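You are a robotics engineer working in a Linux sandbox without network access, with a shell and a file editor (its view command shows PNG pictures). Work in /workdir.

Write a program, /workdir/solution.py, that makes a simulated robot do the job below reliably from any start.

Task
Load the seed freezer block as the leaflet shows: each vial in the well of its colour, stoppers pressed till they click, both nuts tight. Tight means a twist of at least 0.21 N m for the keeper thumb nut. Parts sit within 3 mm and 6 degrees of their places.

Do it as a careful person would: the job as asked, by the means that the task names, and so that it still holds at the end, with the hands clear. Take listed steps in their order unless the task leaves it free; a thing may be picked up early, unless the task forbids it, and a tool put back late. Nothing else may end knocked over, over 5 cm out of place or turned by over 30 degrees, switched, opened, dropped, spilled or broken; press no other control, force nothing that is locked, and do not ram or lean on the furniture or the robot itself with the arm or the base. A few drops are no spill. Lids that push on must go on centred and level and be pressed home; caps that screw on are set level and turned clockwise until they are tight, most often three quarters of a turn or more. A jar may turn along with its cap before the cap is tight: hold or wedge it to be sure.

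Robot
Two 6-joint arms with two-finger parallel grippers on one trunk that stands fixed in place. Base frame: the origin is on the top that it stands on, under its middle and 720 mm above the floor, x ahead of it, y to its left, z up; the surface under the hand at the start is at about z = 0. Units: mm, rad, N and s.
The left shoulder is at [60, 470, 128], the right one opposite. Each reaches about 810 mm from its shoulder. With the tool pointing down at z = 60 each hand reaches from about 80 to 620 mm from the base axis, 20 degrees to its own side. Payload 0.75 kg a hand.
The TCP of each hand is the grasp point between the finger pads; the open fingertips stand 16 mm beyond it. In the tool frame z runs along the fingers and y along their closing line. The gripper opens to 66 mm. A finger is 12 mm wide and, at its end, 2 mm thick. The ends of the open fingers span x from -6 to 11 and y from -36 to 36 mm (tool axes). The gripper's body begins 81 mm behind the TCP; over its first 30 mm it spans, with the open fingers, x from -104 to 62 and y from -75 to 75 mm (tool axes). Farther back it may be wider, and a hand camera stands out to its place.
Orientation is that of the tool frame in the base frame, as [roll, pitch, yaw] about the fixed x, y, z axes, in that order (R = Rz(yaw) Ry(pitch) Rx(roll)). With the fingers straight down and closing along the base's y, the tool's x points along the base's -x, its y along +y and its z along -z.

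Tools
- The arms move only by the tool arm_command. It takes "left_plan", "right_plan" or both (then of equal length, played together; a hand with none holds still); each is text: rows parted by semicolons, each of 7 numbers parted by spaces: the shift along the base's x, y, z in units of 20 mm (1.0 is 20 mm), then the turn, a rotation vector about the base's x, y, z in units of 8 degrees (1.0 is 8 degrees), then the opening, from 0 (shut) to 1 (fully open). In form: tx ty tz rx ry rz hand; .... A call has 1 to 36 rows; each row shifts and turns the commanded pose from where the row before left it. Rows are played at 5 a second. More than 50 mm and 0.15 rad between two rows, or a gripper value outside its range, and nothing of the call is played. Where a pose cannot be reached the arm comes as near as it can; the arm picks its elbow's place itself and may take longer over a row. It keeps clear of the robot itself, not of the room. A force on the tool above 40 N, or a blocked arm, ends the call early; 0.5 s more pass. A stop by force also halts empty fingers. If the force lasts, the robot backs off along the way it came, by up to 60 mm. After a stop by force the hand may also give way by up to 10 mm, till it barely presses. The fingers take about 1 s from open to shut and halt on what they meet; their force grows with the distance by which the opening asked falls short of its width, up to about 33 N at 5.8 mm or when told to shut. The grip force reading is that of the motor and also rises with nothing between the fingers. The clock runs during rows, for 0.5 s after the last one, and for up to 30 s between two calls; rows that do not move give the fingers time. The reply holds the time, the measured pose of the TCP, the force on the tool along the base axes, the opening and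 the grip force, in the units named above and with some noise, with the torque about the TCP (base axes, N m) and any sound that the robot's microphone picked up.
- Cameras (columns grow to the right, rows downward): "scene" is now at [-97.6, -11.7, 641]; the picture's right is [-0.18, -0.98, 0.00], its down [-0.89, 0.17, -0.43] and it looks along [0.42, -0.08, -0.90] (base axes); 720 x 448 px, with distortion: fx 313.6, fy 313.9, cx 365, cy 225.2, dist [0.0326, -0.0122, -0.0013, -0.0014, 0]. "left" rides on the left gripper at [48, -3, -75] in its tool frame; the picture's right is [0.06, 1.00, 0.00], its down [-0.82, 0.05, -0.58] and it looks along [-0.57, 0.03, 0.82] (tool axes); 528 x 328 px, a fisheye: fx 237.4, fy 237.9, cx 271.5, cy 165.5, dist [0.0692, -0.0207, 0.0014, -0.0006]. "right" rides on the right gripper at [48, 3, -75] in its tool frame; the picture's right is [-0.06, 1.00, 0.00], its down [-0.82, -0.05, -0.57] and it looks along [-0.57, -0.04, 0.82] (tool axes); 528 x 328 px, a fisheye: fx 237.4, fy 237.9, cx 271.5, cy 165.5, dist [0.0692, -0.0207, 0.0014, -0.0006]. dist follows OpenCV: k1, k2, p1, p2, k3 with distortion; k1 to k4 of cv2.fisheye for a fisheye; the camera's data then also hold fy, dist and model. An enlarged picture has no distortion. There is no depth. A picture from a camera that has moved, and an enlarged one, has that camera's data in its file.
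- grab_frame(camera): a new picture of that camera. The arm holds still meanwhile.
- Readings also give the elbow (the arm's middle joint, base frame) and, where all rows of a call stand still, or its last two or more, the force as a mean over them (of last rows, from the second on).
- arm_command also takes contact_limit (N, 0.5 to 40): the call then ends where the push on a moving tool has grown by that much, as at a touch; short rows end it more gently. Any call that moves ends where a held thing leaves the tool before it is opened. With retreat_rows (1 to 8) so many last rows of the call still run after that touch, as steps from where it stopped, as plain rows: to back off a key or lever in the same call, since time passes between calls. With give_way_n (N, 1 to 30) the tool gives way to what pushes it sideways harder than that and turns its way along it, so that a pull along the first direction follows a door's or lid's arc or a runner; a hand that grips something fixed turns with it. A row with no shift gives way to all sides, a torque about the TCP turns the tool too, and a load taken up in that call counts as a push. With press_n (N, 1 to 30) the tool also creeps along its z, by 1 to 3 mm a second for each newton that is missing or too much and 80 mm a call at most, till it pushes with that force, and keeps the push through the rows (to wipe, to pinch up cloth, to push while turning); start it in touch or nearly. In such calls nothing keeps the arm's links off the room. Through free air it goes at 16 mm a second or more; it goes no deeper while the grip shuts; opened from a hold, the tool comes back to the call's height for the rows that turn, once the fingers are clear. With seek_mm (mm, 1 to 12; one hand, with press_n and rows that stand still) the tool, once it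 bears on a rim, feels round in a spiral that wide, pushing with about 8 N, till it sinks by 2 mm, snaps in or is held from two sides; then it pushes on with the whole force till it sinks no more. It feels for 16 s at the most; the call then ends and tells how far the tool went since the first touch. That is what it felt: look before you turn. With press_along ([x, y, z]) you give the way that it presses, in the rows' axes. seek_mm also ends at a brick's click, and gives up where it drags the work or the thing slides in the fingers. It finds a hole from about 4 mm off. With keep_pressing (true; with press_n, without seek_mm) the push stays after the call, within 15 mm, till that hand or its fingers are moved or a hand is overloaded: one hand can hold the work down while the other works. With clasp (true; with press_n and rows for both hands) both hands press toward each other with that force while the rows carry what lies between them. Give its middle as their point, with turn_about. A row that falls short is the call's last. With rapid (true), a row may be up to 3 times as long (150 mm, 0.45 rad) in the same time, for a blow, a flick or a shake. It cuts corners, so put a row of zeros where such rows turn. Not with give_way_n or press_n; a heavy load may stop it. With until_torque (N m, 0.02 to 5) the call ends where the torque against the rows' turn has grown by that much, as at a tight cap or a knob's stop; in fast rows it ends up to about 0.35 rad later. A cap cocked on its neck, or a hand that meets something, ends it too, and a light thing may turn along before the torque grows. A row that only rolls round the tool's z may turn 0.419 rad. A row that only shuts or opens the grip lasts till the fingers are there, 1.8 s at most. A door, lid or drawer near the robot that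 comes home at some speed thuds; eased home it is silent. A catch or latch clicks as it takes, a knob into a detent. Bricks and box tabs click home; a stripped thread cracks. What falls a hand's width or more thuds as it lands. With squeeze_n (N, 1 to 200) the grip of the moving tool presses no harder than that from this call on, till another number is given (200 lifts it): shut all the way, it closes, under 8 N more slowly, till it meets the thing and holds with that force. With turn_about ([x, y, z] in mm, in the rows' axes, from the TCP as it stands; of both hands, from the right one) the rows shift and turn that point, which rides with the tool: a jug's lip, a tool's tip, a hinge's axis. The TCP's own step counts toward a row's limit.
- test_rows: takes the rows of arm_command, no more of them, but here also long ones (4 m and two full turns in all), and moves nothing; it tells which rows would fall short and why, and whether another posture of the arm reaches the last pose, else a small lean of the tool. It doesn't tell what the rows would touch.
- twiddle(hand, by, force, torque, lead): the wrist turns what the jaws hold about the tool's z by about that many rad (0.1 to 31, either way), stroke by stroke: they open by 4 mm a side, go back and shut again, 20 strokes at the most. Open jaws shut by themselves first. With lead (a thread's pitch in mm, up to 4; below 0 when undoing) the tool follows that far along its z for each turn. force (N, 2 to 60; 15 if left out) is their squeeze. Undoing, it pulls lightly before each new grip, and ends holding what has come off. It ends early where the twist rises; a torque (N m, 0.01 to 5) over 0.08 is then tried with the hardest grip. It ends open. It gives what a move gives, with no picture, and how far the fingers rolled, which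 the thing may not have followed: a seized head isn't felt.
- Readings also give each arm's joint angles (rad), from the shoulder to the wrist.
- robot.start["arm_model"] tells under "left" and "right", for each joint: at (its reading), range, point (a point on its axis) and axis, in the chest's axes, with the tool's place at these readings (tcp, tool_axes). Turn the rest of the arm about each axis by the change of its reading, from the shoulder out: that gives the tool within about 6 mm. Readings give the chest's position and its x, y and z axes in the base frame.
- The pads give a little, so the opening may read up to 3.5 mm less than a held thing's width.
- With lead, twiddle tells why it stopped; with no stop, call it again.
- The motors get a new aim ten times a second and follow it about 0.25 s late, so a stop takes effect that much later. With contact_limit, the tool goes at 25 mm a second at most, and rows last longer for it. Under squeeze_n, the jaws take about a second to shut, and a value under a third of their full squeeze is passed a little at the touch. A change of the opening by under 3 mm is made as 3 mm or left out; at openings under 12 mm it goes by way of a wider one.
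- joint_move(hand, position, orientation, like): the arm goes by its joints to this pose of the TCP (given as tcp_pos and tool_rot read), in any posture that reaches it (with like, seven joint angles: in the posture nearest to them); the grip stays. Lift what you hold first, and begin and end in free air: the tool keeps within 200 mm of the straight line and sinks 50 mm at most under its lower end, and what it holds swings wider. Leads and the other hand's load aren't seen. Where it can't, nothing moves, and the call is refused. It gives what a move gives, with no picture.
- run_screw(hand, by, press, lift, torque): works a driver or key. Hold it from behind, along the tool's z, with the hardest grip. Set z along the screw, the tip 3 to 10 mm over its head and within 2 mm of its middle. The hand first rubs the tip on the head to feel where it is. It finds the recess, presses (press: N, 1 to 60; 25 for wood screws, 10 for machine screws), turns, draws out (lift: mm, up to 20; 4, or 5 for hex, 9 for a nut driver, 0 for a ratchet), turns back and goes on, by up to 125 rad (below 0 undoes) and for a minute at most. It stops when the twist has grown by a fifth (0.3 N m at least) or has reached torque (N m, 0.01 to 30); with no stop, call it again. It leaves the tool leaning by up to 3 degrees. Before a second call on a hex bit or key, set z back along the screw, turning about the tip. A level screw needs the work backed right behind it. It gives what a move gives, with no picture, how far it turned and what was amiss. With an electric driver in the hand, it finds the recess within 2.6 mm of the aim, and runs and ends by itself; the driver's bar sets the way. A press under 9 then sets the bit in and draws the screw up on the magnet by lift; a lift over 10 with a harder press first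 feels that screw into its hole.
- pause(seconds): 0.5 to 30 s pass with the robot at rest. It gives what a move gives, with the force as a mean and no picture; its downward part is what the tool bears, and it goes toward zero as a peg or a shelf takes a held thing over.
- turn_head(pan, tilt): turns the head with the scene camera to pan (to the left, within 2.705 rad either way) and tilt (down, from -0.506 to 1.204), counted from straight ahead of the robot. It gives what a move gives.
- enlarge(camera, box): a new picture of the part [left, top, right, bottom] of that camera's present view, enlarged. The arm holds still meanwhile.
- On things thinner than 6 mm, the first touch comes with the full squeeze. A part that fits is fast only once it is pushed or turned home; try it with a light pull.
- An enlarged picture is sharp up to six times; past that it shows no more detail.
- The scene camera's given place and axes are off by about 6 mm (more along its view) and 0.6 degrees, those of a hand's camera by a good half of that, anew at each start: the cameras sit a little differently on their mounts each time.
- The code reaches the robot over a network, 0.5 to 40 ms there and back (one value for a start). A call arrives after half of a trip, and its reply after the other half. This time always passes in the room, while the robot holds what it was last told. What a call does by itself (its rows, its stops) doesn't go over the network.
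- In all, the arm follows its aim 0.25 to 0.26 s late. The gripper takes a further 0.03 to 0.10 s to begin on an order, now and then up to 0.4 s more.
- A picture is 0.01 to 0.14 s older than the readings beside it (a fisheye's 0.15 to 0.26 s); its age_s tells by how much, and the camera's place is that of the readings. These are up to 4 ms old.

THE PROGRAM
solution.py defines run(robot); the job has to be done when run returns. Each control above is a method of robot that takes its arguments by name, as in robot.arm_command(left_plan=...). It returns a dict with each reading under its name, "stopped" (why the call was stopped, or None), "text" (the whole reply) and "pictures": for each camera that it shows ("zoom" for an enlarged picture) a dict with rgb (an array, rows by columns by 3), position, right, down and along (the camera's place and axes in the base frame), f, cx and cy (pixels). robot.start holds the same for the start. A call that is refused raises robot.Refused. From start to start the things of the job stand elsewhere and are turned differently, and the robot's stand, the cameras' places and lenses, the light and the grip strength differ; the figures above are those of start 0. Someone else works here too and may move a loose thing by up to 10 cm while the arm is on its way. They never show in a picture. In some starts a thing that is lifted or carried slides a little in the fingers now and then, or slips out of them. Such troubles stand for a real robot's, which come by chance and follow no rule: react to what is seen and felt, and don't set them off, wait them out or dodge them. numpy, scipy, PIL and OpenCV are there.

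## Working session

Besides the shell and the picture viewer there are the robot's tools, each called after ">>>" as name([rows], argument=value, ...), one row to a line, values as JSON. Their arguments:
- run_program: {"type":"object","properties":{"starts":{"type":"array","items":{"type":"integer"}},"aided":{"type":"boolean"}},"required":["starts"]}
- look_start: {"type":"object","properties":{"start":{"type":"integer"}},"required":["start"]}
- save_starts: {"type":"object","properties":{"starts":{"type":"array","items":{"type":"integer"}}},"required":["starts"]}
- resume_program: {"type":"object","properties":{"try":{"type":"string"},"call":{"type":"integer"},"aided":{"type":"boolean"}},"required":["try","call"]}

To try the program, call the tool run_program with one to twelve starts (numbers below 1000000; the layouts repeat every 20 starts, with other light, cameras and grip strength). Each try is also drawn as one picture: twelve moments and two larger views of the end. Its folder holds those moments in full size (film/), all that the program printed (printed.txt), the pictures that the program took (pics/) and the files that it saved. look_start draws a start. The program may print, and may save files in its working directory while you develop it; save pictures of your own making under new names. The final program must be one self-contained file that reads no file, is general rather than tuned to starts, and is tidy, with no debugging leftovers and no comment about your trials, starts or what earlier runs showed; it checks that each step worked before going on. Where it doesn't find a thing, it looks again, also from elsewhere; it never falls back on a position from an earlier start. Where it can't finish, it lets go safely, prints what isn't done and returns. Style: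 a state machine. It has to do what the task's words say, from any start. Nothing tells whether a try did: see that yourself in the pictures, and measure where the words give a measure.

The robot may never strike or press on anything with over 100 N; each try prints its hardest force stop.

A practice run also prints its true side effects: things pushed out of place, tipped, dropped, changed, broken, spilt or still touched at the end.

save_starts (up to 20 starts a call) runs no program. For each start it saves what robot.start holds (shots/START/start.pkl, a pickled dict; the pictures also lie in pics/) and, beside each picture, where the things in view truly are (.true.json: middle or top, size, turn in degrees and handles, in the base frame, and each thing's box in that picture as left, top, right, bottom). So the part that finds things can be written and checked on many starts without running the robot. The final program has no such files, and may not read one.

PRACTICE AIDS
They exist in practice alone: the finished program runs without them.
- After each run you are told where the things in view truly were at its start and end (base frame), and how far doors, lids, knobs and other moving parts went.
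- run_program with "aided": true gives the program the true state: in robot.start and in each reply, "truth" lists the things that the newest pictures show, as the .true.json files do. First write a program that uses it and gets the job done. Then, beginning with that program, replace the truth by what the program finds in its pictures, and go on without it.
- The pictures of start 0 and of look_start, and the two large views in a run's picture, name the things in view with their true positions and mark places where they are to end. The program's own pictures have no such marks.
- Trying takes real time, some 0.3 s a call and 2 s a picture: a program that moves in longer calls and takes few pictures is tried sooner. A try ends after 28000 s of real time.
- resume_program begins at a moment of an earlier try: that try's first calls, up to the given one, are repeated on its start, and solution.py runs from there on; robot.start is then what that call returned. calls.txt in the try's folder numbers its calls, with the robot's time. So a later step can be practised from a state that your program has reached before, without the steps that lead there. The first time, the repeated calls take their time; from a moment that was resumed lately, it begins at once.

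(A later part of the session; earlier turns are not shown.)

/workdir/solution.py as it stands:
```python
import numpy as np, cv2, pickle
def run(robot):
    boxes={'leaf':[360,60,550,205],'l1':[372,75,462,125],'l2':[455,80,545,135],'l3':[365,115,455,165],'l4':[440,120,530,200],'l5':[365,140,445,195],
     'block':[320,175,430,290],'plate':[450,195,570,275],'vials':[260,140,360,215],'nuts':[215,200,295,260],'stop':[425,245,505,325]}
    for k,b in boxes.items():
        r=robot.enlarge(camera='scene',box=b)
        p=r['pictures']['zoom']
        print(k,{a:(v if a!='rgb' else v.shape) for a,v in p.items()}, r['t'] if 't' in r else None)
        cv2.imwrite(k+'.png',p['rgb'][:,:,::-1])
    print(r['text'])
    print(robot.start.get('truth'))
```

View /workdir/tmp/a.png

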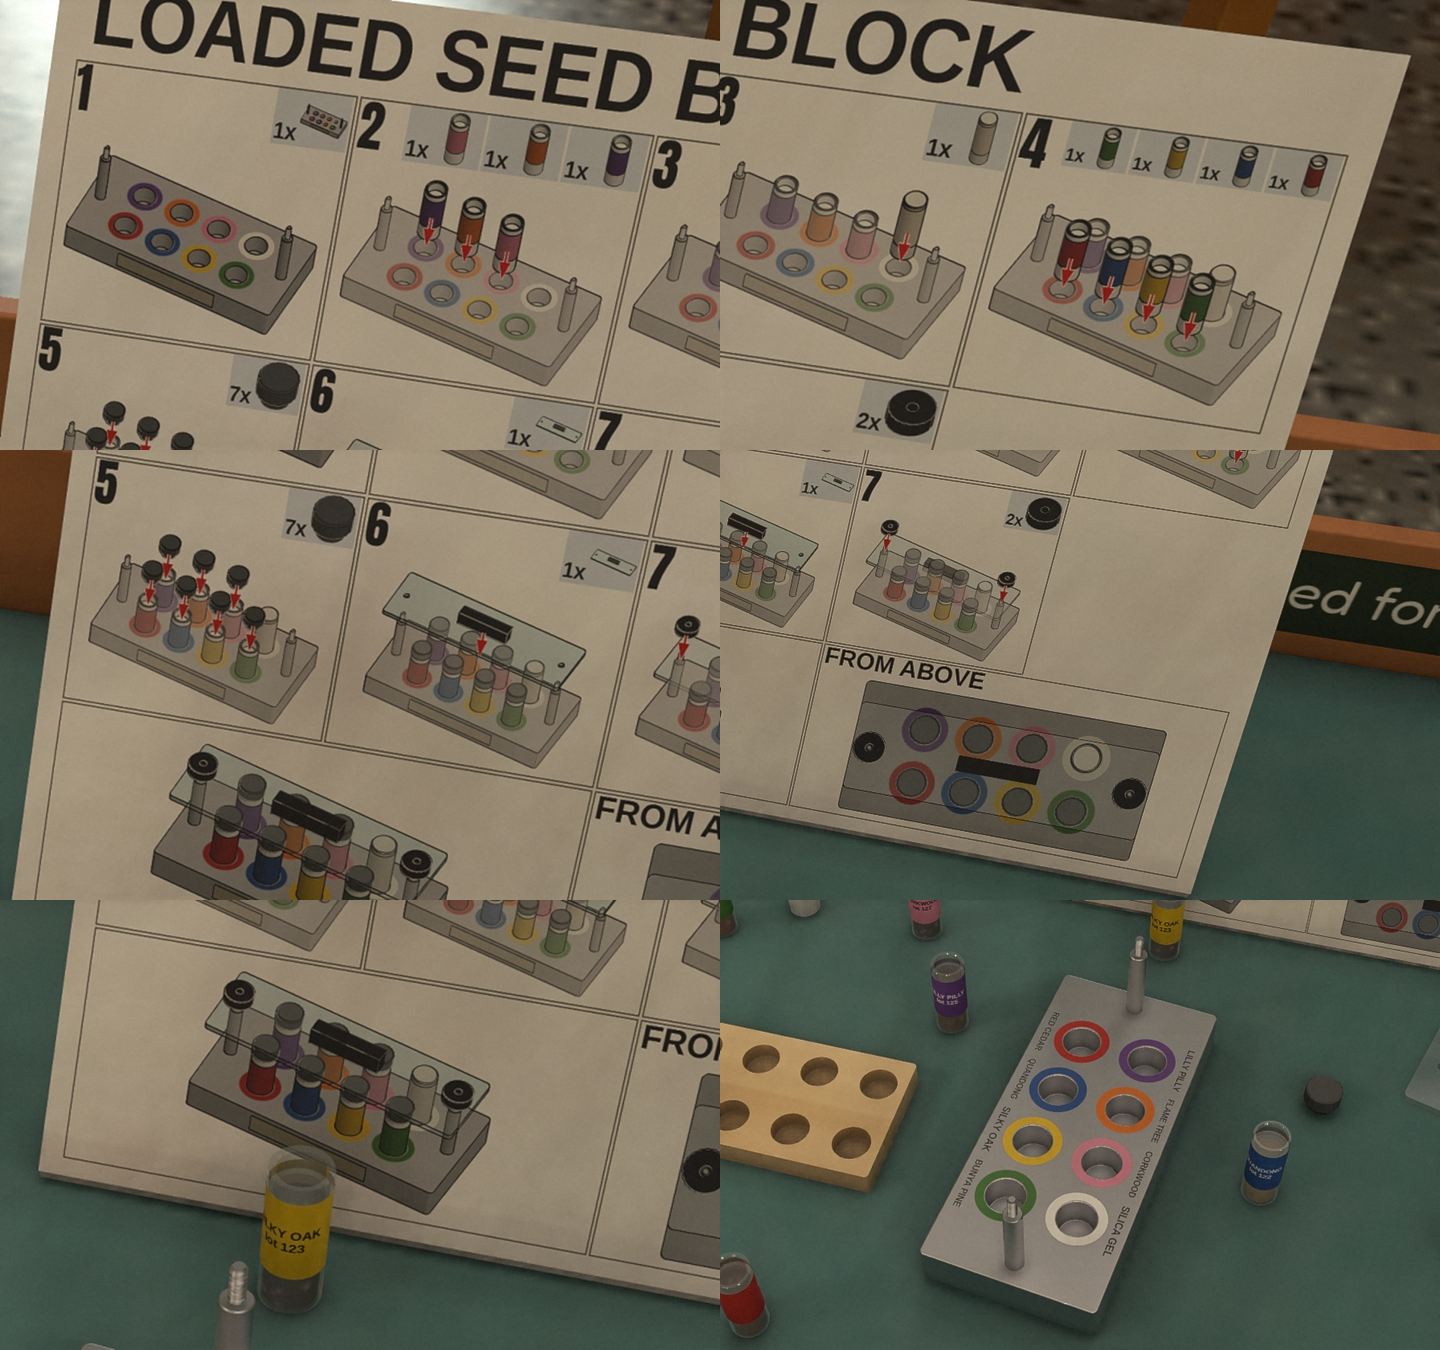

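View /workdir/tmp/b.png

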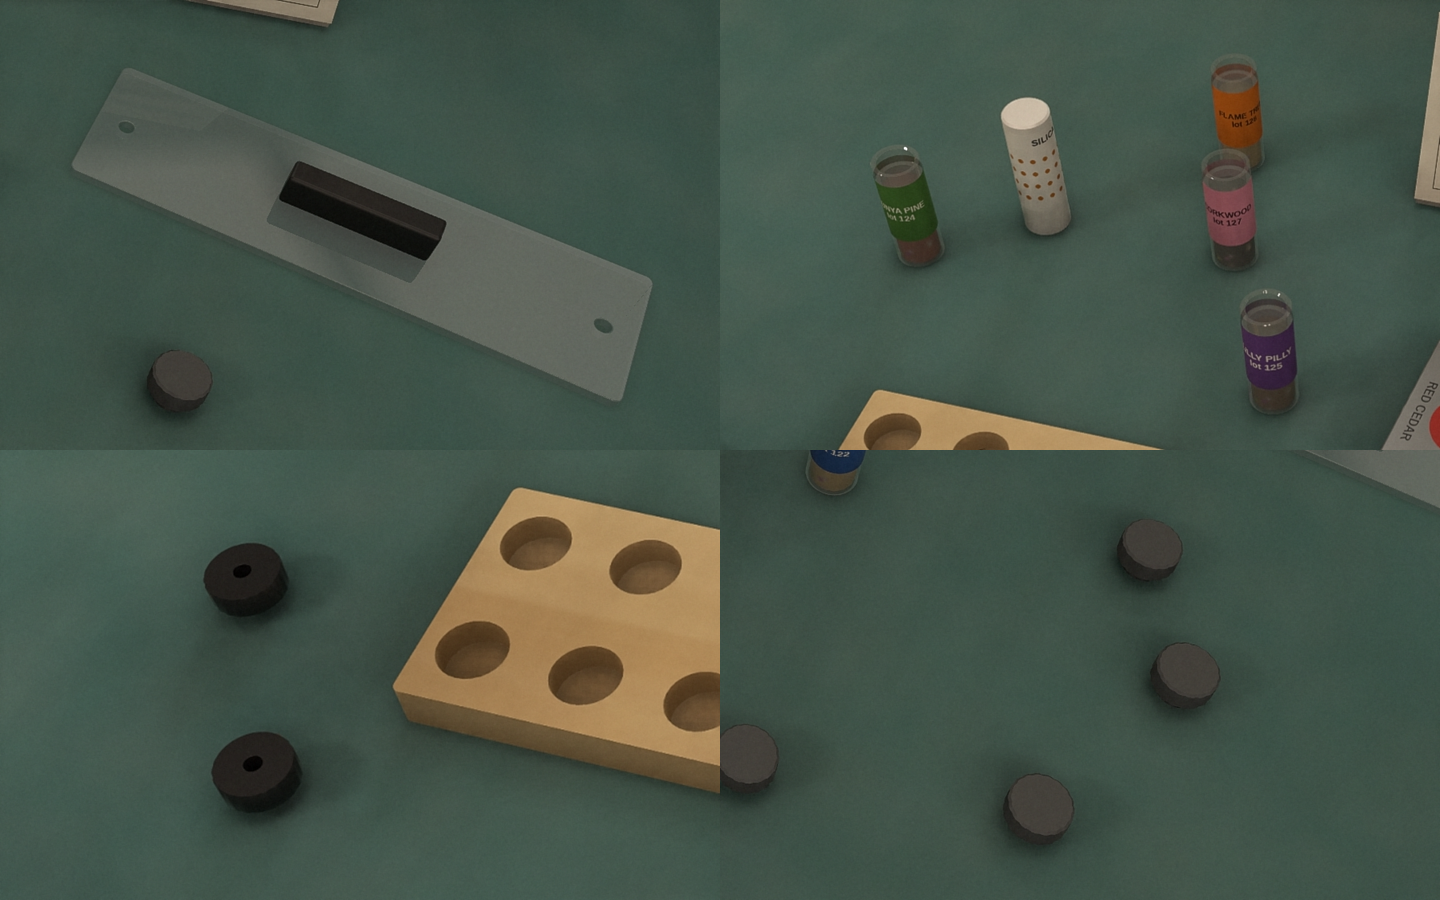

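```bash
cd /workdir; python3 -c "
import json,glob,collections
c=collections.Counter()
for f in glob.glob('shots/*/pics/*.true.json'):
    t=json.load(open(f))['things']
    for x in t: c[(x['name'],tuple(x['size']),tuple(x['foot_top_z']), tuple(sorted(x.keys())))]+=1
for k,v in c.items(): print(k,v)
import pickle
for s in range(20):
    d=pickle.load(open(f'shots/{s}/start.pkl','rb'))
    p=d['pictures']
    print(s,d['left_tcp_pos'],d['right_tcp_pos'],d['head pan, tilt'],d['chest position'],p['scene']['position'],p['scene']['f'],p['scene']['cx'],p['scene']['cy'],p['left']['f'],p['left']['cx'],p['left']['cy'],p['right']['f'],p['scene']['rgb'].shape,p['left']['rgb'].shape)
"
```

```text
('seed freezer block', (254.0, 116.0, 99.0), (0.0, 100.0), ('box', 'centre', 'foot_top_z', 'name', 'size', 'tilt', 'yaw')) 60
('seed vial', (24.0, 24.0, 62.0), (0.0, 62.0), ('box', 'centre', 'foot_top_z', 'name', 'size', 'tilt', 'yaw')) 347
('silica gel cartridge', (24.0, 24.0, 72.0), (0.0, 73.0), ('box', 'centre', 'foot_top_z', 'name', 'size', 'tilt', 'yaw')) 53
('keeper plate', (254.0, 78.0, 23.0), (0.0, 23.0), ('box', 'centre', 'foot_top_z', 'name', 'size', 'tilt', 'yaw')) 58
('stopper', (26.0, 26.0, 19.0), (0.0, 19.0), ('box', 'centre', 'foot_top_z', 'name', 'size', 'tilt', 'yaw')) 299
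('seed vial', (24.0, 24.0, 62.0), (0.0, 62.0), ('centre', 'foot_top_z', 'name', 'size', 'tilt', 'yaw')) 67
('stopper', (26.0, 26.0, 19.0), (0.0, 19.0), ('centre', 'foot_top_z', 'name', 'size', 'tilt', 'yaw')) 61
('silica gel cartridge', (24.0, 24.0, 72.0), (0.0, 73.0), ('centre', 'foot_top_z', 'name', 'size', 'tilt', 'yaw')) 7
('seed vial', (24.0, 24.0, 62.0), (6.0, 68.0), ('box', 'centre', 'foot_top_z', 'name', 'size', 'tilt', 'yaw')) 6
('keeper plate', (254.0, 78.0, 23.0), (0.0, 23.0), ('centre', 'foot_top_z', 'name', 'size', 'tilt', 'yaw')) 2
0 [325.5, 140.4, 222.5] [327.4, -134.5, 222.3] [-0.185, 1.131] [0.1, -0.1, 128.0] [-97.6 -11.7 641. ] 313.6 365.0 225.2 237.4 271.5 165.5 237.4 (448, 720, 3) (328, 528, 3)
1 [345.7, 78.8, 219.8] [324.8, -141.4, 221.3] [0.058, 1.093] [0.3, 0.1, 127.8] [-93.7   3.9 643.5] 304.8 365.0 225.2 237.4 271.5 165.5 237.4 (448, 720, 3) (328, 528, 3)
2 [344.4, 464.2, 250.2] [395.5, -470.7, 204.6] [0.271, 0.892] [-0.0, -0.0, 128.0] [-83.2  21.3 658.1] 305.0 365.0 225.2 237.4 271.5 165.5 237.4 (448, 720, 3) (328, 528, 3)
3 [327.5, 136.3, 221.5] [331.9, -122.7, 221.0] [-0.049, 1.023] [0.0, -0.0, 128.2] [-88.8  -3.5 648.2] 310.2 365.0 225.2 237.4 271.5 165.5 237.4 (448, 720, 3) (328, 528, 3)
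4 [432.5, 329.8, 222.3] [341.2, -95.7, 244.7] [-0.106, 0.974] [-0.1, 0.0, 128.2] [-85.8  -7.9 651.8] 304.5 365.0 225.2 237.4 271.5 165.5 237.4 (448, 720, 3) (328, 528, 3)
5 [337.1, 109.3, 220.4] [318.2, -156.5, 279.7] [-0.087, 1.025] [0.1, -0.1, 128.0] [-89.1  -6.2 648.1] 298.9 365.0 225.2 237.4 271.5 165.5 237.4 (448, 720, 3) (328, 528, 3)
6 [386.7, 630.3, 206.2] [289.5, -203.2, 282.8] [-0.213, 1.025] [-0.0, 0.1, 128.0] [-90.4 -15.  648.1] 310.0 365.0 225.2 237.4 271.5 165.5 237.4 (448, 720, 3) (328, 528, 3)
7 [327.7, 135.6, 261.0] [317.8, -156.7, 222.7] [-0.003, 1.047] [0.1, 0.0, 127.9] [-9.050e+01 -3.000e-01  6.465e+02] 286.8 365.0 225.2 237.4 271.5 165.5 237.4 (448, 720, 3) (328, 528, 3)
8 [344.1, 84.5, 221.5] [330.2, -257.2, 223.8] [-0.192, 1.03] [-0.0, -0.0, 128.0] [-90.5 -13.5 647.7] 294.0 365.0 225.2 237.4 271.5 165.5 237.4 (448, 720, 3) (328, 528, 3)
9 [359.9, 352.4, 276.8] [289.5, -15.4, 220.1] [0.251, 0.892] [0.0, -0.0, 127.9] [-82.8  19.8 658. ] 338.5 365.0 225.2 237.4 271.5 165.5 237.4 (448, 720, 3) (328, 528, 3)
10 [348.3, 64.4, 221.4] [302.0, -290.0, 314.1] [-0.262, 1.141] [0.1, 0.2, 127.9] [-99.4 -16.2 640.3] 343.4 365.0 225.2 237.4 271.5 165.5 237.4 (448, 720, 3) (328, 528, 3)
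11 [326.6, 137.4, 220.7] [367.8, -199.6, 221.7] [-0.065, 1.021] [-0.1, -0.1, 128.0] [-88.8  -4.6 648.3] 282.3 365.0 225.2 237.4 271.5 165.5 237.4 (448, 720, 3) (328, 528, 3)
12 [296.1, 195.0, 303.7] [289.3, -27.4, 262.3] [0.005, 1.016] [0.1, -0.0, 127.8] [-8.830e+01  4.000e-01  6.486e+02] 301.9 365.0 225.2 237.4 271.5 165.5 237.4 (448, 720, 3) (328, 528, 3)
13 [291.7, 201.3, 281.8] [346.3, -75.9, 252.6] [0.077, 1.07] [-0.1, -0.1, 128.0] [-92.3   5.2 644.9] 281.7 365.0 225.2 237.4 271.5 165.5 237.4 (448, 720, 3) (328, 528, 3)
14 [320.3, 151.4, 221.8] [281.8, -70.4, 259.1] [-0.021, 1.1] [0.1, -0.1, 127.9] [-94.3  -1.3 642.9] 331.6 365.0 225.2 237.4 271.5 165.5 237.4 (448, 720, 3) (328, 528, 3)
15 [327.6, 136.0, 222.4] [300.5, -187.5, 266.9] [-0.009, 0.981] [-0.0, -0.0, 128.0] [-8.590e+01 -6.000e-01  6.512e+02] 328.2 365.0 225.2 237.4 271.5 165.5 237.4 (448, 720, 3) (328, 528, 3)
16 [371.8, 191.4, 222.1] [366.5, -201.9, 222.0] [-0.003, 1.11] [-0.1, -0.1, 128.1] [-9.500e+01 -2.000e-01  6.422e+02] 277.3 365.0 225.2 237.4 271.5 165.5 237.4 (448, 720, 3) (328, 528, 3)
17 [299.2, 190.3, 260.6] [283.0, -63.8, 270.7] [-0.007, 0.937] [0.2, -0.1, 128.2] [-8.310e+01 -6.000e-01  6.545e+02] 277.3 365.0 225.2 237.4 271.5 165.5 237.4 (448, 720, 3) (328, 528, 3)
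18 [323.5, 145.3, 222.5] [364.3, -206.2, 222.8] [0.002, 1.049] [-0.0, 0.2, 127.8] [-9.050e+01  2.000e-01  6.464e+02] 303.0 365.0 225.2 237.4 271.5 165.5 237.4 (448, 720, 3) (328, 528, 3)
19 [361.3, 320.4, 285.1] [289.7, -13.3, 218.8] [0.23, 1.037] [-0.1, -0.1, 128.2] [-91.5  16.1 647.2] 361.4 365.0 225.2 237.4 271.5 165.5 237.4 (448, 720, 3) (328, 528, 3)
```

View /workdir/tmp/m1.png

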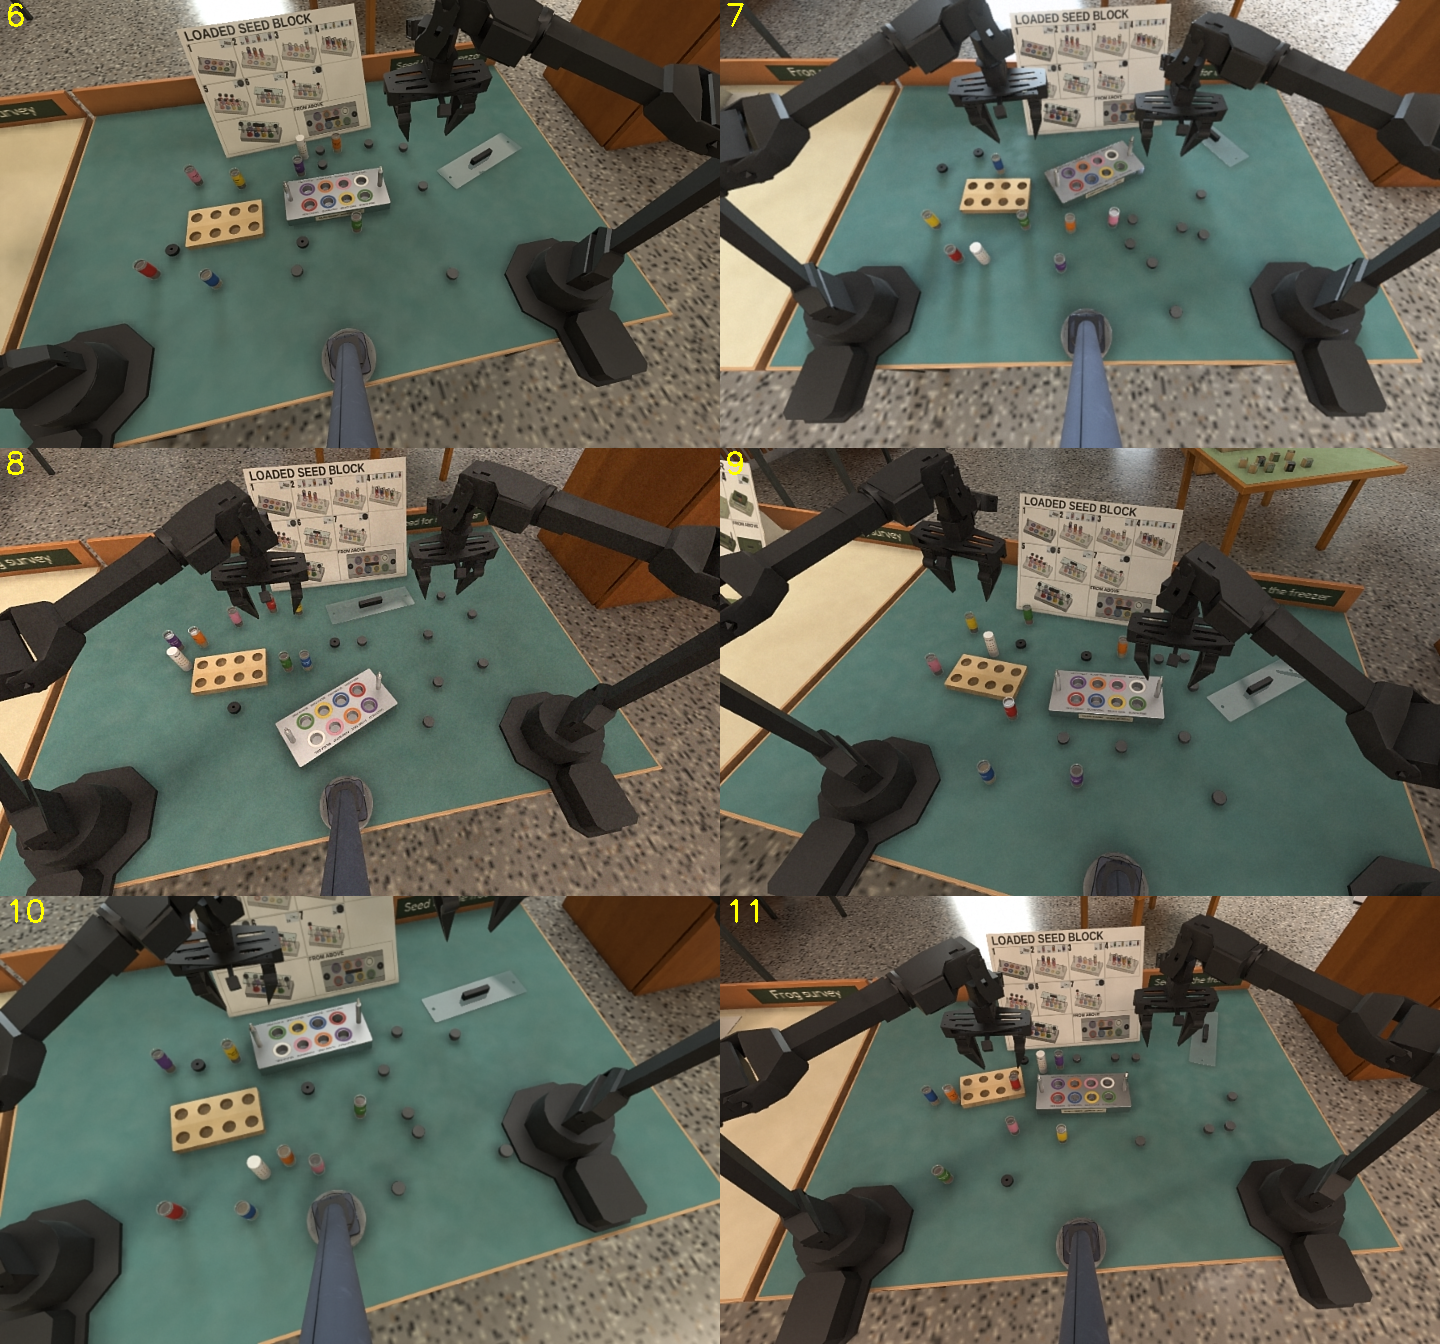

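View /workdir/tmp/m2.png

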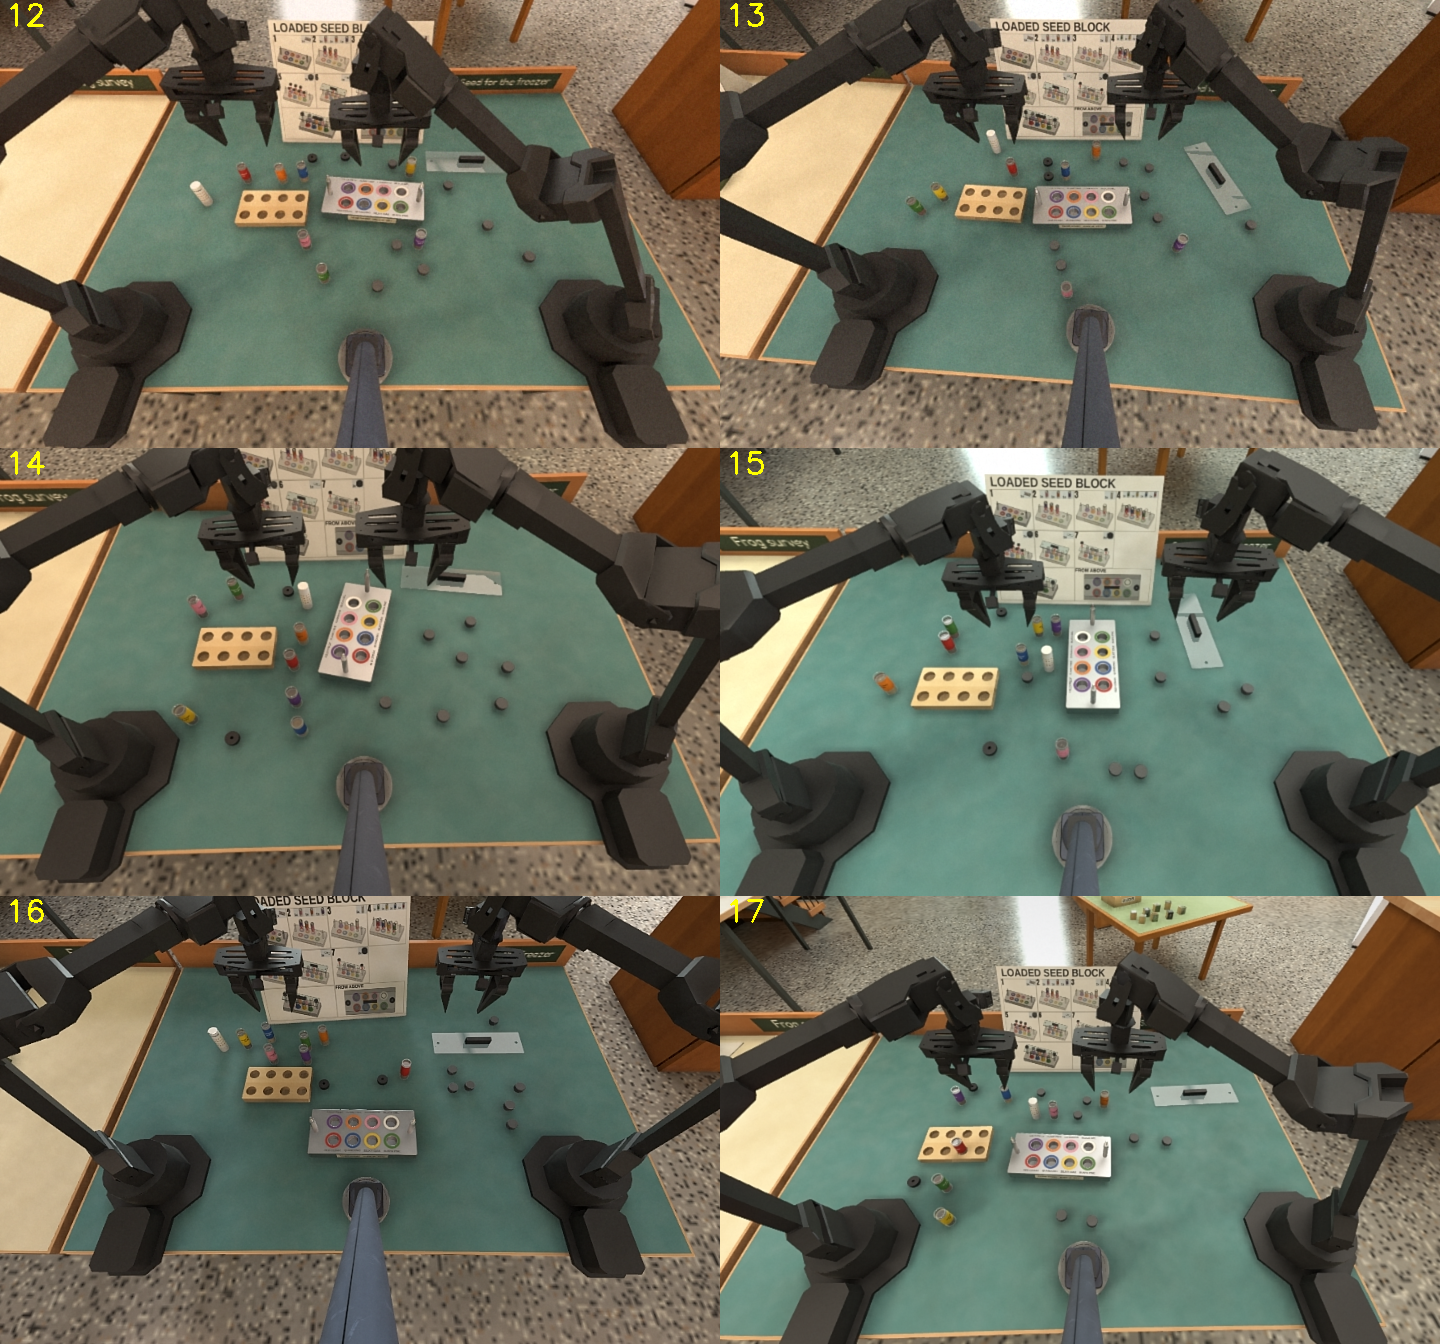

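```bash
cd /workdir; mkdir -p dev; cat > dev/base0.py <<'EOF'
import numpy as np, cv2, pickle, time
from scipy.spatial.transform import Rotation as Rot
np.set_printoptions(precision=2, suppress=True, linewidth=160)
def rpy(v): return Rot.from_euler('xyz', v).as_matrix()
def rv(R): return Rot.from_matrix(R).as_rotvec()
def ex(v): return Rot.from_rotvec(v).as_matrix()
DOWN=np.diag([-1.,1,-1])
def toolR(yaw,tilt=0):
    return ex([0,0,np.radians(yaw)])@ex([0,-np.radians(tilt),0])@DOWN
class Bot:
    def __init__(s,robot):
        s.r=robot; s.last=robot.start; s.open={'left':1.,'right':1.}; s.log=[]
    def pose(s,h): return np.array(s.last[h+'_tcp_pos']), rpy(s.last[h+'_tool_rot'])
    def call(s,name,**k):
        t=time.time()
        r=getattr(s.r,name)(**k)
        if 'left_tcp_pos' in r: s.last=r
        r['_real']=time.time()-t
        return r
    def rows(s,h,rows,**k):
        txt='; '.join(' '.join('%.4f'%x for x in list(np.array(r[:3])/20)+list(np.degrees(r[3:6])/8)+[r[6]]) for r in rows)
        return s.call('arm_command',**{h+'_plan':txt},**k)
    def shift(s,h,d,w=(0,0,0),step=25,still=0,**k):
        d=np.array(d,float); w=np.array(w,float)
        n=int(max(1,np.ceil(np.linalg.norm(d)/step),np.ceil(np.linalg.norm(w)/0.12)))
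        n=min(n,36-still)
        return s.rows(h,[list(d/n)+list(w/n)+[s.open[h]]]*n+[[0]*6+[s.open[h]]]*still,**k)
    def go(s,h,p,R,it=1,**k):
        for i in range(it):
            p0,R0=s.pose(h)
            r=s.shift(h,np.array(p)-p0,rv(R@R0.T),**k)
            p1,R1=s.pose(h)
            print(' go',h,np.array(p),'err',p1-p,np.degrees(rv(R1@R.T)),'F',r[h+'_wrist_force'],r[h+'_torque'],r['stopped'],'t',r['t'],'real %.2f'%r['_real'])
        return r
    def snap(s,h,tag='',box=None):
        r=s.call('grab_frame',camera=h) if box is None else s.call('enlarge',camera=h,box=box)
        p=r['pictures'][h if box is None else 'zoom']
        s.log.append(dict(tag=tag,cam=h,pic=p,read={k:v for k,v in s.last.items() if k not in('pictures',)},truth=r.get('truth')))
        return r
    def save(s): pickle.dump(s.log,open('log.pkl','wb'))
EOF
cat dev/base0.py > solution.py; cat >> solution.py <<'EOF'
def run(robot):
    b=Bot(robot); h='left'
    r=b.shift(h,[0,0,0]); print(r['text']); print(r.keys(), r['pictures'].keys())
    for i in range(3):
        r=b.shift(h,[0,0,0]); print(b.pose(h)[0], r['t'], r['_real'])
    b.go(h,[300,150,150],toolR(-45),it=4)
    r=b.snap(h); print(r['text'],r.keys(),r['_real'],r.get('truth'))
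    r=b.snap(h,box=[132,82,396,246]); print(r['text'],r['_real'])
    for d in ([1,0,0],)*8+([-1,0,0],)*8+([0,1,0],)*8+([0,-1,0],)*8+([0,0,1],)*8+([0,0,-1],)*8:
        r=b.shift(h,d); print(d,b.pose(h)[0],np.array(r[h+'_tool_rot'])*1000,r[h+'_wrist_force'],r[h+'_joint angles'])
    for o in (0.5,0.38,0.0):
        b.open[h]=o; r=b.shift(h,[0,0,0]); print(o,r[h+'_grip_width'],r[h+'_grip_force'],r['t']); b.snap(h)
    b.save()
EOF
```

```text
(no output)
```

>>> run_program(starts=[2], aided=true)

```text
start 2: the program ran to its end; ended at 47 s after 64 calls; force stops 0; side effects: none; picture: runs/004_start2/film.png
truly, at the start (base frame, mm): seed freezer block middle [379.0, 124.0, 50.0], turned 174.0 degrees; seed vial middle [202.0, 287.0, 31.0], turned 97.0 degrees; seed vial middle [379.0, 1.0, 31.0], turned -102.0 degrees; seed vial middle [583.0, 108.0, 31.0], turned -102.0 degrees; seed vial middle [517.0, 451.0, 31.0], turned -82.0 degrees; seed vial middle [469.0, 243.0, 31.0], turned -81.0 degrees; seed vial middle [629.0, 314.0, 31.0], turned -49.0 degrees; seed vial middle [557.0, 293.0, 31.0], turned -78.0 degrees; silica gel cartridge middle [556.0, 397.0, 36.0], turned 8.0 degrees; keeper plate middle [485.0, -216.0, 12.0], turned 74.0 degrees; stopper middle [462.0, -29.0, 10.0], turned -164.0 degrees; stopper middle [225.0, 13.0, 10.0], turned -127.0 degrees; stopper middle [143.0, 66.0, 10.0], turned -156.0 degrees; stopper middle [368.0, -138.0, 10.0], turned 166.0 degrees; stopper middle [235.0, -102.0, 10.0], turned 72.0 degrees; stopper middle [309.0, -155.0, 10.0], turned 146.0 degrees
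truly, at the end (base frame, mm): seed freezer block middle [379.0, 124.0, 50.0], turned 174.0 degrees; seed vial middle [202.0, 287.0, 31.0], turned 97.0 degrees; seed vial middle [379.0, 1.0, 31.0], turned -102.0 degrees; seed vial middle [583.0, 108.0, 31.0], turned -102.0 degrees; seed vial middle [517.0, 451.0, 31.0], turned -82.0 degrees; seed vial middle [469.0, 243.0, 31.0], turned -81.0 degrees; seed vial middle [629.0, 314.0, 31.0], turned -49.0 degrees; seed vial middle [557.0, 293.0, 31.0], turned -78.0 degrees; silica gel cartridge middle [556.0, 397.0, 36.0], turned 8.0 degrees; keeper plate middle [485.0, -216.0, 12.0], turned 74.0 degrees; stopper middle [462.0, -29.0, 10.0], turned -164.0 degrees; stopper middle [225.0, 13.0, 10.0], turned -127.0 degrees; stopper middle [143.0, 66.0, 10.0], turned -156.0 degrees; stopper middle [368.0, -138.0, 10.0], turned 166.0 degrees; stopper middle [235.0, -102.0, 10.0], turned 72.0 degrees; stopper middle [309.0, -155.0, 10.0], turned 146.0 degrees
[0.918, 0.171, 0.0, 1.644, 0.0, 1.347, 0.136]
[0, -1, 0] [300.3 154.2 141.6] [3140.  -19. 2360.] [0.4, 0.4, -4.1] [0.92, 0.171, 0.0, 1.642, 0.0, 1.347, 0.136]
[0, -1, 0] [299.8 153.7 141.8] [3140.  -19. 2360.] [-2.4, 5.2, -6.9] [0.922, 0.171, 0.0, 1.642, 0.0, 1.347, 0.138]
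[0, -1, 0] [300.2 153.1 142.4] [3140.  -16. 2360.] [-3.9, 6.1, -6.3] [0.922, 0.171, 0.0, 1.641, 0.0, 1.347, 0.138]
[0, -1, 0] [301.2 151.5 144.2] [3140.  -11. 2360.] [-6.1, 8.0, -7.0] [0.923, 0.171, 0.0, 1.634, 0.0, 1.347, 0.14]
[0, -1, 0] [300.7 150.8 144.7] [3140.   -9. 2360.] [-6.0, 9.5, -6.8] [0.925, 0.171, 0.0, 1.632, 0.0, 1.349, 0.141]
[0, 0, 1] [300.2 150.8 145. ] [3140.  -11. 2360.] [-4.1, 7.4, -6.8] [0.925, 0.171, 0.0, 1.63, 0.0, 1.351, 0.141]
[0, 0, 1] [300.9 150.1 146.7] [3140.   -9. 2360.] [-5.8, 8.2, -5.9] [0.925, 0.171, 0.0, 1.627, 0.0, 1.354, 0.141]
[0, 0, 1] [301.  149.7 147.7] [3140.   -9. 2360.] [-4.3, 9.5, -6.1] [0.925, 0.171, 0.0, 1.621, 0.0, 1.358, 0.141]
[0, 0, 1] [301.3 149.8 149. ] [3140.   -9. 2360.] [-5.1, 9.1, -7.1] [0.925, 0.171, 0.0, 1.618, 0.0, 1.363, 0.141]
[0, 0, 1] [300.8 149.7 149.8] [3140.  -11. 2360.] [-6.2, 7.7, -5.9] [0.927, 0.171, 0.0, 1.616, 0.0, 1.367, 0.143]
[0, 0, 1] [300.8 149.5 150.1] [3140.   -9. 2360.] [-3.9, 8.3, -5.8] [0.927, 0.171, 0.0, 1.614, 0.0, 1.367, 0.143]
[0, 0, 1] [300.7 149.5 151. ] [3140.  -11. 2360.] [-5.2, 7.1, -6.4] [0.927, 0.171, 0.0, 1.611, 0.0, 1.37, 0.143]
[0, 0, 1] [300.3 149.5 151.4] [3140.  -12. 2360.] [-4.9, 8.3, -6.8] [0.927, 0.171, 0.0, 1.609, 0.0, 1.374, 0.145]
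[0, 0, -1] [300.5 149.2 151.5] [3140.  -11. 2360.] [0.6, -0.1, -1.9] [0.927, 0.171, 0.0, 1.609, 0.0, 1.374, 0.145]
[0, 0, -1] [300.5 149.1 151.5] [3140.  -11. 2360.] [0.1, -1.2, -0.3] [0.927, 0.171, 0.0, 1.609, 0.0, 1.374, 0.145]
[0, 0, -1] [300.7 148.8 151.6] [3140.   -9. 2360.] [1.2, -2.3, 1.4] [0.927, 0.171, 0.0, 1.609, 0.0, 1.372, 0.145]
[0, 0, -1] [301.3 148.4 151.7] [-3141.    -5.  2360.] [5.6, -7.7, 4.2] [0.927, 0.171, 0.0, 1.609, 0.0, 1.367, 0.145]
[0, 0, -1] [301.5 148.  151.5] [3142.   -2. 2360.] [4.7, -6.0, 4.3] [0.927, 0.171, 0.0, 1.609, 0.0, 1.365, 0.145]
[0, 0, -1] [301.2 148.2 150.2] [3142.   -2. 2360.] [5.0, -6.6, 4.5] [0.927, 0.171, 0.0, 1.614, 0.0, 1.358, 0.145]
[0, 0, -1] [301.2 148.3 150.1] [3142.   -2. 2360.] [5.3, -6.4, 4.1] [0.927, 0.171, 0.0, 1.616, 0.0, 1.358, 0.145]
[0, 0, -1] [301.2 148.2 149. ] [3142.   -2. 2360.] [4.8, -6.9, 5.5] [0.927, 0.169, 0.0, 1.618, 0.0, 1.354, 0.145]
0.5 33.0 0.1 45.1
0.38 25.1 0.0 46.1
0.0 0.0 25.6 47.3
```

```bash
cd /workdir; cut -c1-900 runs/004_start2/printed.txt | head -90; ls runs/004_start2/pics | wc -l; python3 -c "
import pickle,cv2,numpy as np
L=pickle.load(open('runs/004_start2/log.pkl','rb'))
ims=[cv2.resize(l['pic']['rgb'][:,:,::-1],(720,448)) for l in L]
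print([l['pic']['rgb'].shape for l in L])
ims.append(np.zeros_like(ims[0]))
cv2.imwrite('tmp/a.png',np.vstack([np.hstack(ims[i:i+2]) for i in (0,2,4)]))
"
```

```text
t: 0.8
left_tcp_pos: [344.4, 464.2, 250.1]
left_tool_rot: [3.138, -0.009, 3.14]
left_wrist_force: [2.7, 2.1, 1.8]
left_mean force: [2.22, 0.56, 1.86]
left_torque: [-0.14, 0.24, -0.06]
left_grip_width: 66.0
left_grip_force: 0.2
left_joint angles: [0.023, -0.239, 0.0, 1.756, -0.003, 1.634, 0.021]
left_elbow: [46.9, 470.0, 434.1]
right_tcp_pos: [395.5, -470.5, 204.6]
right_tool_rot: [-3.14, -0.011, -3.14]
right_wrist_force: [-0.6, 0.3, 0.5]
right_mean force: [-0.53, 0.85, 0.29]
right_torque: [-0.13, 0.06, -0.03]
right_grip_width: 66.0
right_grip_force: 0.1
right_joint angles: [0.0, -0.068, 0.0, 1.73, -0.002, 1.491, -0.003]
right_elbow: [99.1, -470.1, 431.0]
left joints allow a turn about the tool's z of: [2.967, -2.967]
chest position: [-0.0, -0.0, 128.0]
chest axes: [[1.0, 0.0, 0.0], [0.0, 1.0, 0.0], [0.0, 0.0, 1.0]]
head pan, tilt: [0.271, 0.892]
dict_keys(['stopped', 'text', 't', 'left_tcp_pos', 'left_tool_rot', 'left_wrist_force', 'left_mean force', 'left_torque', 'left_grip_width', 'left_grip_force', 'left_joint angles', 'left_elbow', 'right_tcp_pos', 'right_tool_rot', 'right_wrist_force', 'right_mean force', 'right_torque', 'right_grip_width', 'right_grip_force', 'right_joint angles', 'right_elbow', "left joints allow a turn about the tool's z of", 'chest position', 'chest axes', 'head pan, tilt', 'truth', 'pictures', '_real']) dict_keys([])
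[344.4 464.2 250.1] 1.5 0.31780028343200684
[344.4 464.2 250. ] 2.2 0.31927919387817383
[344.4 464.2 250. ] 3.0 0.318835973739624
 go left [300 150 150] err [-3.2  5.6 -0.7] [-0.06  0.06  0.5 ] F [-8.7, 12.1, -2.6] [0.23, 0.17, 0.03] None t 6.3 real 1.38
 go left [300 150 150] err [ 0.9 -1.6  0.3] [-0.06 -0.1  -0.3 ] F [-7.8, 13.1, -4.8] [-0.32, -0.08, 0.07] None t 7.0 real 0.69
 go left [300 150 150] err [ 0.5 -1.4  0.5] [ 0.14  0.1  -0.3 ] F [-10.3, 11.7, -4.5] [-0.18, -0.29, 0.0] None t 7.8 real 0.32
 go left [300 150 150] err [ 1.1 -2.3  0.3] [-0.23 -0.1  -0.01] F [3.3, -5.0, 5.5] [0.2, 0.25, -0.04] None t 8.5 real 0.33
taken dict_keys(['stopped', 'text', 'taken', 'truth', 'pictures', '_real']) 0.8304924964904785 [{'name': 'seed freezer block', 'centre': [379.0, 124.0, 50.0], 'size': [254.0, 116.0, 99.0], 'yaw': 174.0, 'tilt': 0, 'foot_top_z': [0.0, 100.0]}, {'name': 'seed vial', 'centre': [202.0, 287.0, 31.0], 'size': [24.0, 24.0, 62.0], 'yaw': 97.0, 'tilt': 0, 'foot_top_z': [0.0, 62.0]}, {'name': 'seed vial', 'centre': [379.0, 1.0, 31.0], 'size': [24.0, 24.0, 62.0], 'yaw': -102.0, 'tilt': 0, 'foot_top_z': [0.0, 62.0]}, {'name': 'seed vial', 'centre': [583.0, 108.0, 31.0], 'size': [24.0, 24.0, 62.0], 'yaw': -102.0, 'tilt': 0, 'foot_top_z': [0.0, 62.0]}, {'name': 'seed vial', 'centre': [517.0, 451.0, 31.0], 'size': [24.0, 24.0, 62.0], 'yaw': -82.0, 'tilt': 0, 'foot_top_z': [0.0, 62.0]}, {'name': 'seed vial', 'centre': [469.0, 243.0, 31.0], 'size': [24.0, 24.0, 62.0], 'yaw': -81.0, 'tilt': 0, 'foot_top_z
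1.76 times; it has an f, cx and cy of its own 0.7867879867553711
[1, 0, 0] [301.4 148.  150.1] [-3140.     4.  2358.] [1.8, -3.2, 4.1] [0.927, 0.168, 0.0, 1.618, 0.0, 1.353, 0.141]
[1, 0, 0] [301.4 148.1 149.9] [-3140.     2.  2358.] [-3.4, 2.2, 0.4] [0.927, 0.168, 0.0, 1.618, 0.0, 1.353, 0.141]
[1, 0, 0] [302.1 148.6 149.7] [-3140.     1.  2359.] [-5.3, 4.2, -1.1] [0.925, 0.168, 0.0, 1.618, 0.0, 1.353, 0.141]
[1, 0, 0] [302.6 148.9 149.8] [-3140.     3.  2359.] [-7.7, 9.1, -3.3] [0.923, 0.168, 0.0, 1.618, 0.0, 1.353, 0.14]
[1, 0, 0] [303.1 149.2 150. ] [-3140.     3.  2359.] [-8.3, 9.5, -4.0] [0.922, 0.169, 0.0, 1.618, 0.0, 1.353, 0.14]
[1, 0, 0] [303.6 149.4 150.1] [-3140.     3.  2359.] [-8.9, 10.8, -3.9] [0.922, 0.169, 0.0, 1.616, 0.0, 1.353, 0.138]
[1, 0, 0] [305.  150.1 150.4] [-3140.     3.  2359.] [-10.7, 11.8, -3.8] [0.918, 0.169, 0.0, 1.616, 0.0, 1.354, 0.134]
[1, 0, 0] [306.4 149.9 149.7] [-3140.     3.  2359.] [-10.1, 11.7, -4.6] [0.915, 0.173, 0.0, 1.613, 0.0, 1.354, 0.131]
[-1, 0, 0] [306.5 149.8 149.8] [-3140.     3.  2359.] [-7.0, 8.1, -2.4] [0.915, 0.173, 0.0, 1.613, 0.0, 1.354, 0.131]
[-1, 0, 0] [306.6 149.7 149.9] [-3140.     3.  2359.] [-4.1, 7.0, -1.6] [0.915, 0.173, 0.0, 1.611, 0.0, 1.354, 0.131]
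[-1, 0, 0] [306.5 149.7 149.9] [-3140.     3.  2359.] [-3.5, 5.9, -1.8] [0.915, 0.173, 0.0, 1.611, 0.0, 1.354, 0.131]
[-1, 0, 0] [305.6 149.  149.8] [-3140.     3.  2359.] [-0.2, 1.3, 1.1] [0.918, 0.173, 0.0, 1.611, 0.0, 1.354, 0.134]
[-1, 0, 0] [305.4 148.9 149.7] [-3142.     3.  2359.] [1.4, -0.4, 1.5] [0.918, 0.173, 0.0, 1.611, 0.0, 1.354, 0.134]
[-1, 0, 0] [303.9 147.8 149.4] [-3142.     3.  2359.] [2.1, -2.5, 3.2] [0.922, 0.175, 0.0, 1.611, 0.0, 1.354, 0.138]
[-1, 0, 0] [303.8 147.8 149.3] [-3142.     1.  2359.] [2.1, -2.1, 2.6] [0.922, 0.175, 0.0, 1.613, 0.0, 1.354, 0.138]
[-1, 0, 0] [302.7 147.8 148.6] [-3142.     0.  2359.] [5.5, -6.4, 4.6] [0.925, 0.175, 0.0, 1.614, 0.0, 1.354, 0.141]
[0, 1, 0] [302.  148.6 147.5] [-3141.    -3.  2360.] [6.2, -8.3, 4.1] [0.925, 0.175, 0.0, 1.62, 0.0, 1.354, 0.141]
[0, 1, 0] [301.6 149.2 146.7] [-3141.    -5.  2360.] [6.2, -9.1, 3.7] [0.925, 0.173, 0.0, 1.621, 0.0, 1.353, 0.141]
[0, 1, 0] [301.2 149.5 146.1] [3142.   -7. 2360.] [5.6, -7.7, 3.8] [0.925, 0.173, 0.0, 1.625, 0.0, 1.351, 0.141]
[0, 1, 0] [300.9 150.  144.7] [3140.  -10. 2360.] [6.5, -10.6, 3.5] [0.925, 0.173, 0.0, 1.628, 0.0, 1.351, 0.141]
[0, 1, 0] [301.1 152.  143.4] [3140.  -14. 2360.] [8.2, -11.6, 2.2] [0.922, 0.173, 0.0, 1.634, 0.0, 1.351, 0.14]
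[0, 1, 0] [300.6 152.6 142.6] [3140.  -16. 2360.] [9.0, -12.1, 1.8] [0.922, 0.173, 0.0, 1.637, 0.0, 1.349, 0.138]
[0, 1, 0] [300.7 154.2 141.3] [3140.  -21. 2360.] [9.2, -12.9, 2.4] [0.92, 0.173, 0.0, 1.642, 0.0, 1.347, 0.136]
[0, 1, 0] [300.6 154.4 141.2] [3140.  -21. 2360.] [8.8, -13.5, 2.2] [0.918, 0.173, 0.0, 1.642, 0.0, 1.347, 0.136]
[0, -1, 0] [300.6 154.5 141.2] [3140.  -21. 2360.] [8.2, -11.0, -0.1] [0.918, 0.173, 0.0, 1.644, 0.0, 1.347, 0.136]
[0, -1, 0] [300.6 154.5 141.3] [3140.  -21. 2360.] [2.6, -4.0, -2.3] [0.918, 0.171, 0.0, 1.644, 0.0, 1.347, 0.136]
[0, -1, 0] [300.6 154.5 141.4] [3140.  -19. 2360.] [2.8, -3.2, -1.1] [0.918, 0.171, 0.0, 1.644, 0.0, 1.347, 0.136]
[0, -1, 0] [300.3 154.2 141.6] [3140.  -19. 2360.] [0.4, 0.4, -4.1] [0.92, 0.171, 0.0, 1.642, 0.0, 1.347, 0.136]
[0, -1, 0] [299.8 153.7 141.8] [3140.  -19. 2360.] [-2.4, 5.2, -6.9] [0.922, 0.171, 0.0, 1.642, 0.0, 1.347, 0.138]
[0, -1, 0] [300.2 153.1 142.4] [3140.  -16. 2360.] [-3.9, 6.1, -6.3] [0.922, 0.171, 0.0, 1.641, 0.0, 1.347, 0.138]
[0, -1, 0] [301.2 151.5 144.2] [3140.  -11. 2360.] [-6.1, 8.0, -7.0] [0.923, 0.171, 0.0, 1.634, 0.0, 1.347, 0.14]
[0, -1, 0] [300.7 150.8 144.7] [3140.   -9. 2360.] [-6.0, 9.5, -6.8] [0.925, 0.171, 0.0, 1.632, 0.0, 1.349, 0.141]
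[0, 0, 1] [300.2 150.8 145. ] [3140.  -11. 2360.] [-4.1, 7.4, -6.8] [0.925, 0.171, 0.0, 1.63, 0.0, 1.351, 0.141]
[0, 0, 1] [300.9 150.1 146.7] [3140.   -9. 2360.] [-5.8, 8.2, -5.9] [0.925, 0.171, 0.0, 1.627, 0.0, 1.354, 0.141]
[0, 0, 1] [301.  149.7 147.7] [3140.   -9. 2360.] [-4.3, 9.5, -6.1] [0.925, 0.171, 0.0, 1.621, 0.0, 1.358, 0.141]
[0, 0, 1] [301.3 149.8 149. ] [3140.   -9. 2360.] [-5.1, 9.1, -7.1] [0.925, 0.171, 0.0, 1.618, 0.0, 1.363, 0.141]
[0, 0, 1] [300.8 149.7 149.8] [3140.  -11. 2360.] [-6.2, 7.7, -5.9] [0.927, 0.171, 0.0, 1.616, 0.0, 1.367, 0.143]
[0, 0, 1] [300.8 149.5 150.1] [3140.   -9. 2360.] [-3.9, 8.3, -5.8] [0.927, 0.171, 0.0, 1.614, 0.0, 1.367, 0.143]
[0, 0, 1] [300.7 149.5 151. ] [3140.  -11. 2360.] [-5.2, 7.1, -6.4] [0.927, 0.171, 0.0, 1.611, 0.0, 1.37, 0.143]
[0, 0, 1] [300.3 149.5 151.4] [3140.  -12. 2360.] [-4.9, 8.3, -6.8] [0.927, 0.171, 0.0, 1.609, 0.0, 1.374, 0.145]
[0, 0, -1] [300.5 149.2 151.5] [3140.  -11. 2360.] [0.6, -0.1, -1.9] [0.927, 0.171, 0.0, 1.609, 0.0, 1.374, 0.145]
[0, 0, -1] [300.5 149.1 151.5] [3140.  -11. 2360.] [0.1, -1.2, -0.3] [0.927, 0.171, 0.0, 1.609, 0.0, 1.374, 0.145]
[0, 0, -1] [300.7 148.8 151.6] [3140.   -9. 2360.] [1.2, -2.3, 1.4] [0.927, 0.171, 0.0, 1.609, 0.0, 1.372, 0.145]
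[0, 0, -1] [301.3 148.4 151.7] [-3141.    -5.  2360.] [5.6, -7.7, 4.2] [0.927, 0.171, 0.0, 1.609, 0.0, 1.367, 0.145]
[0, 0, -1] [301.5 148.  151.5] [3142.   -2. 2360.] [4.7, -6.0, 4.3] [0.927, 0.171, 0.0, 1.609, 0.0, 1.365, 0.145]
[0, 0, -1] [301.2 148.2 150.2] [3142.   -2. 2360.] [5.0, -6.6, 4.5] [0.927, 0.171, 0.0, 1.614, 0.0, 1.358, 0.145]
[0, 0, -1] [301.2 148.3 150.1] [3142.   -2. 2360.] [5.3, -6.4, 4.1] [0.927, 0.171, 0.0, 1.616, 0.0, 1.358, 0.145]
[0, 0, -1] [301.2 148.2 149. ] [3142.   -2. 2360.] [4.8, -6.9, 5.5] [0.927, 0.169, 0.0, 1.618, 0.0, 1.354, 0.145]
0.5 33.0 0.1 45.1
0.38 25.1 0.0 46.1
0.0 0.0 25.6 47.3
16
[(328, 528, 3), (528, 528, 3), (328, 528, 3), (328, 528, 3), (328, 528, 3)]
```

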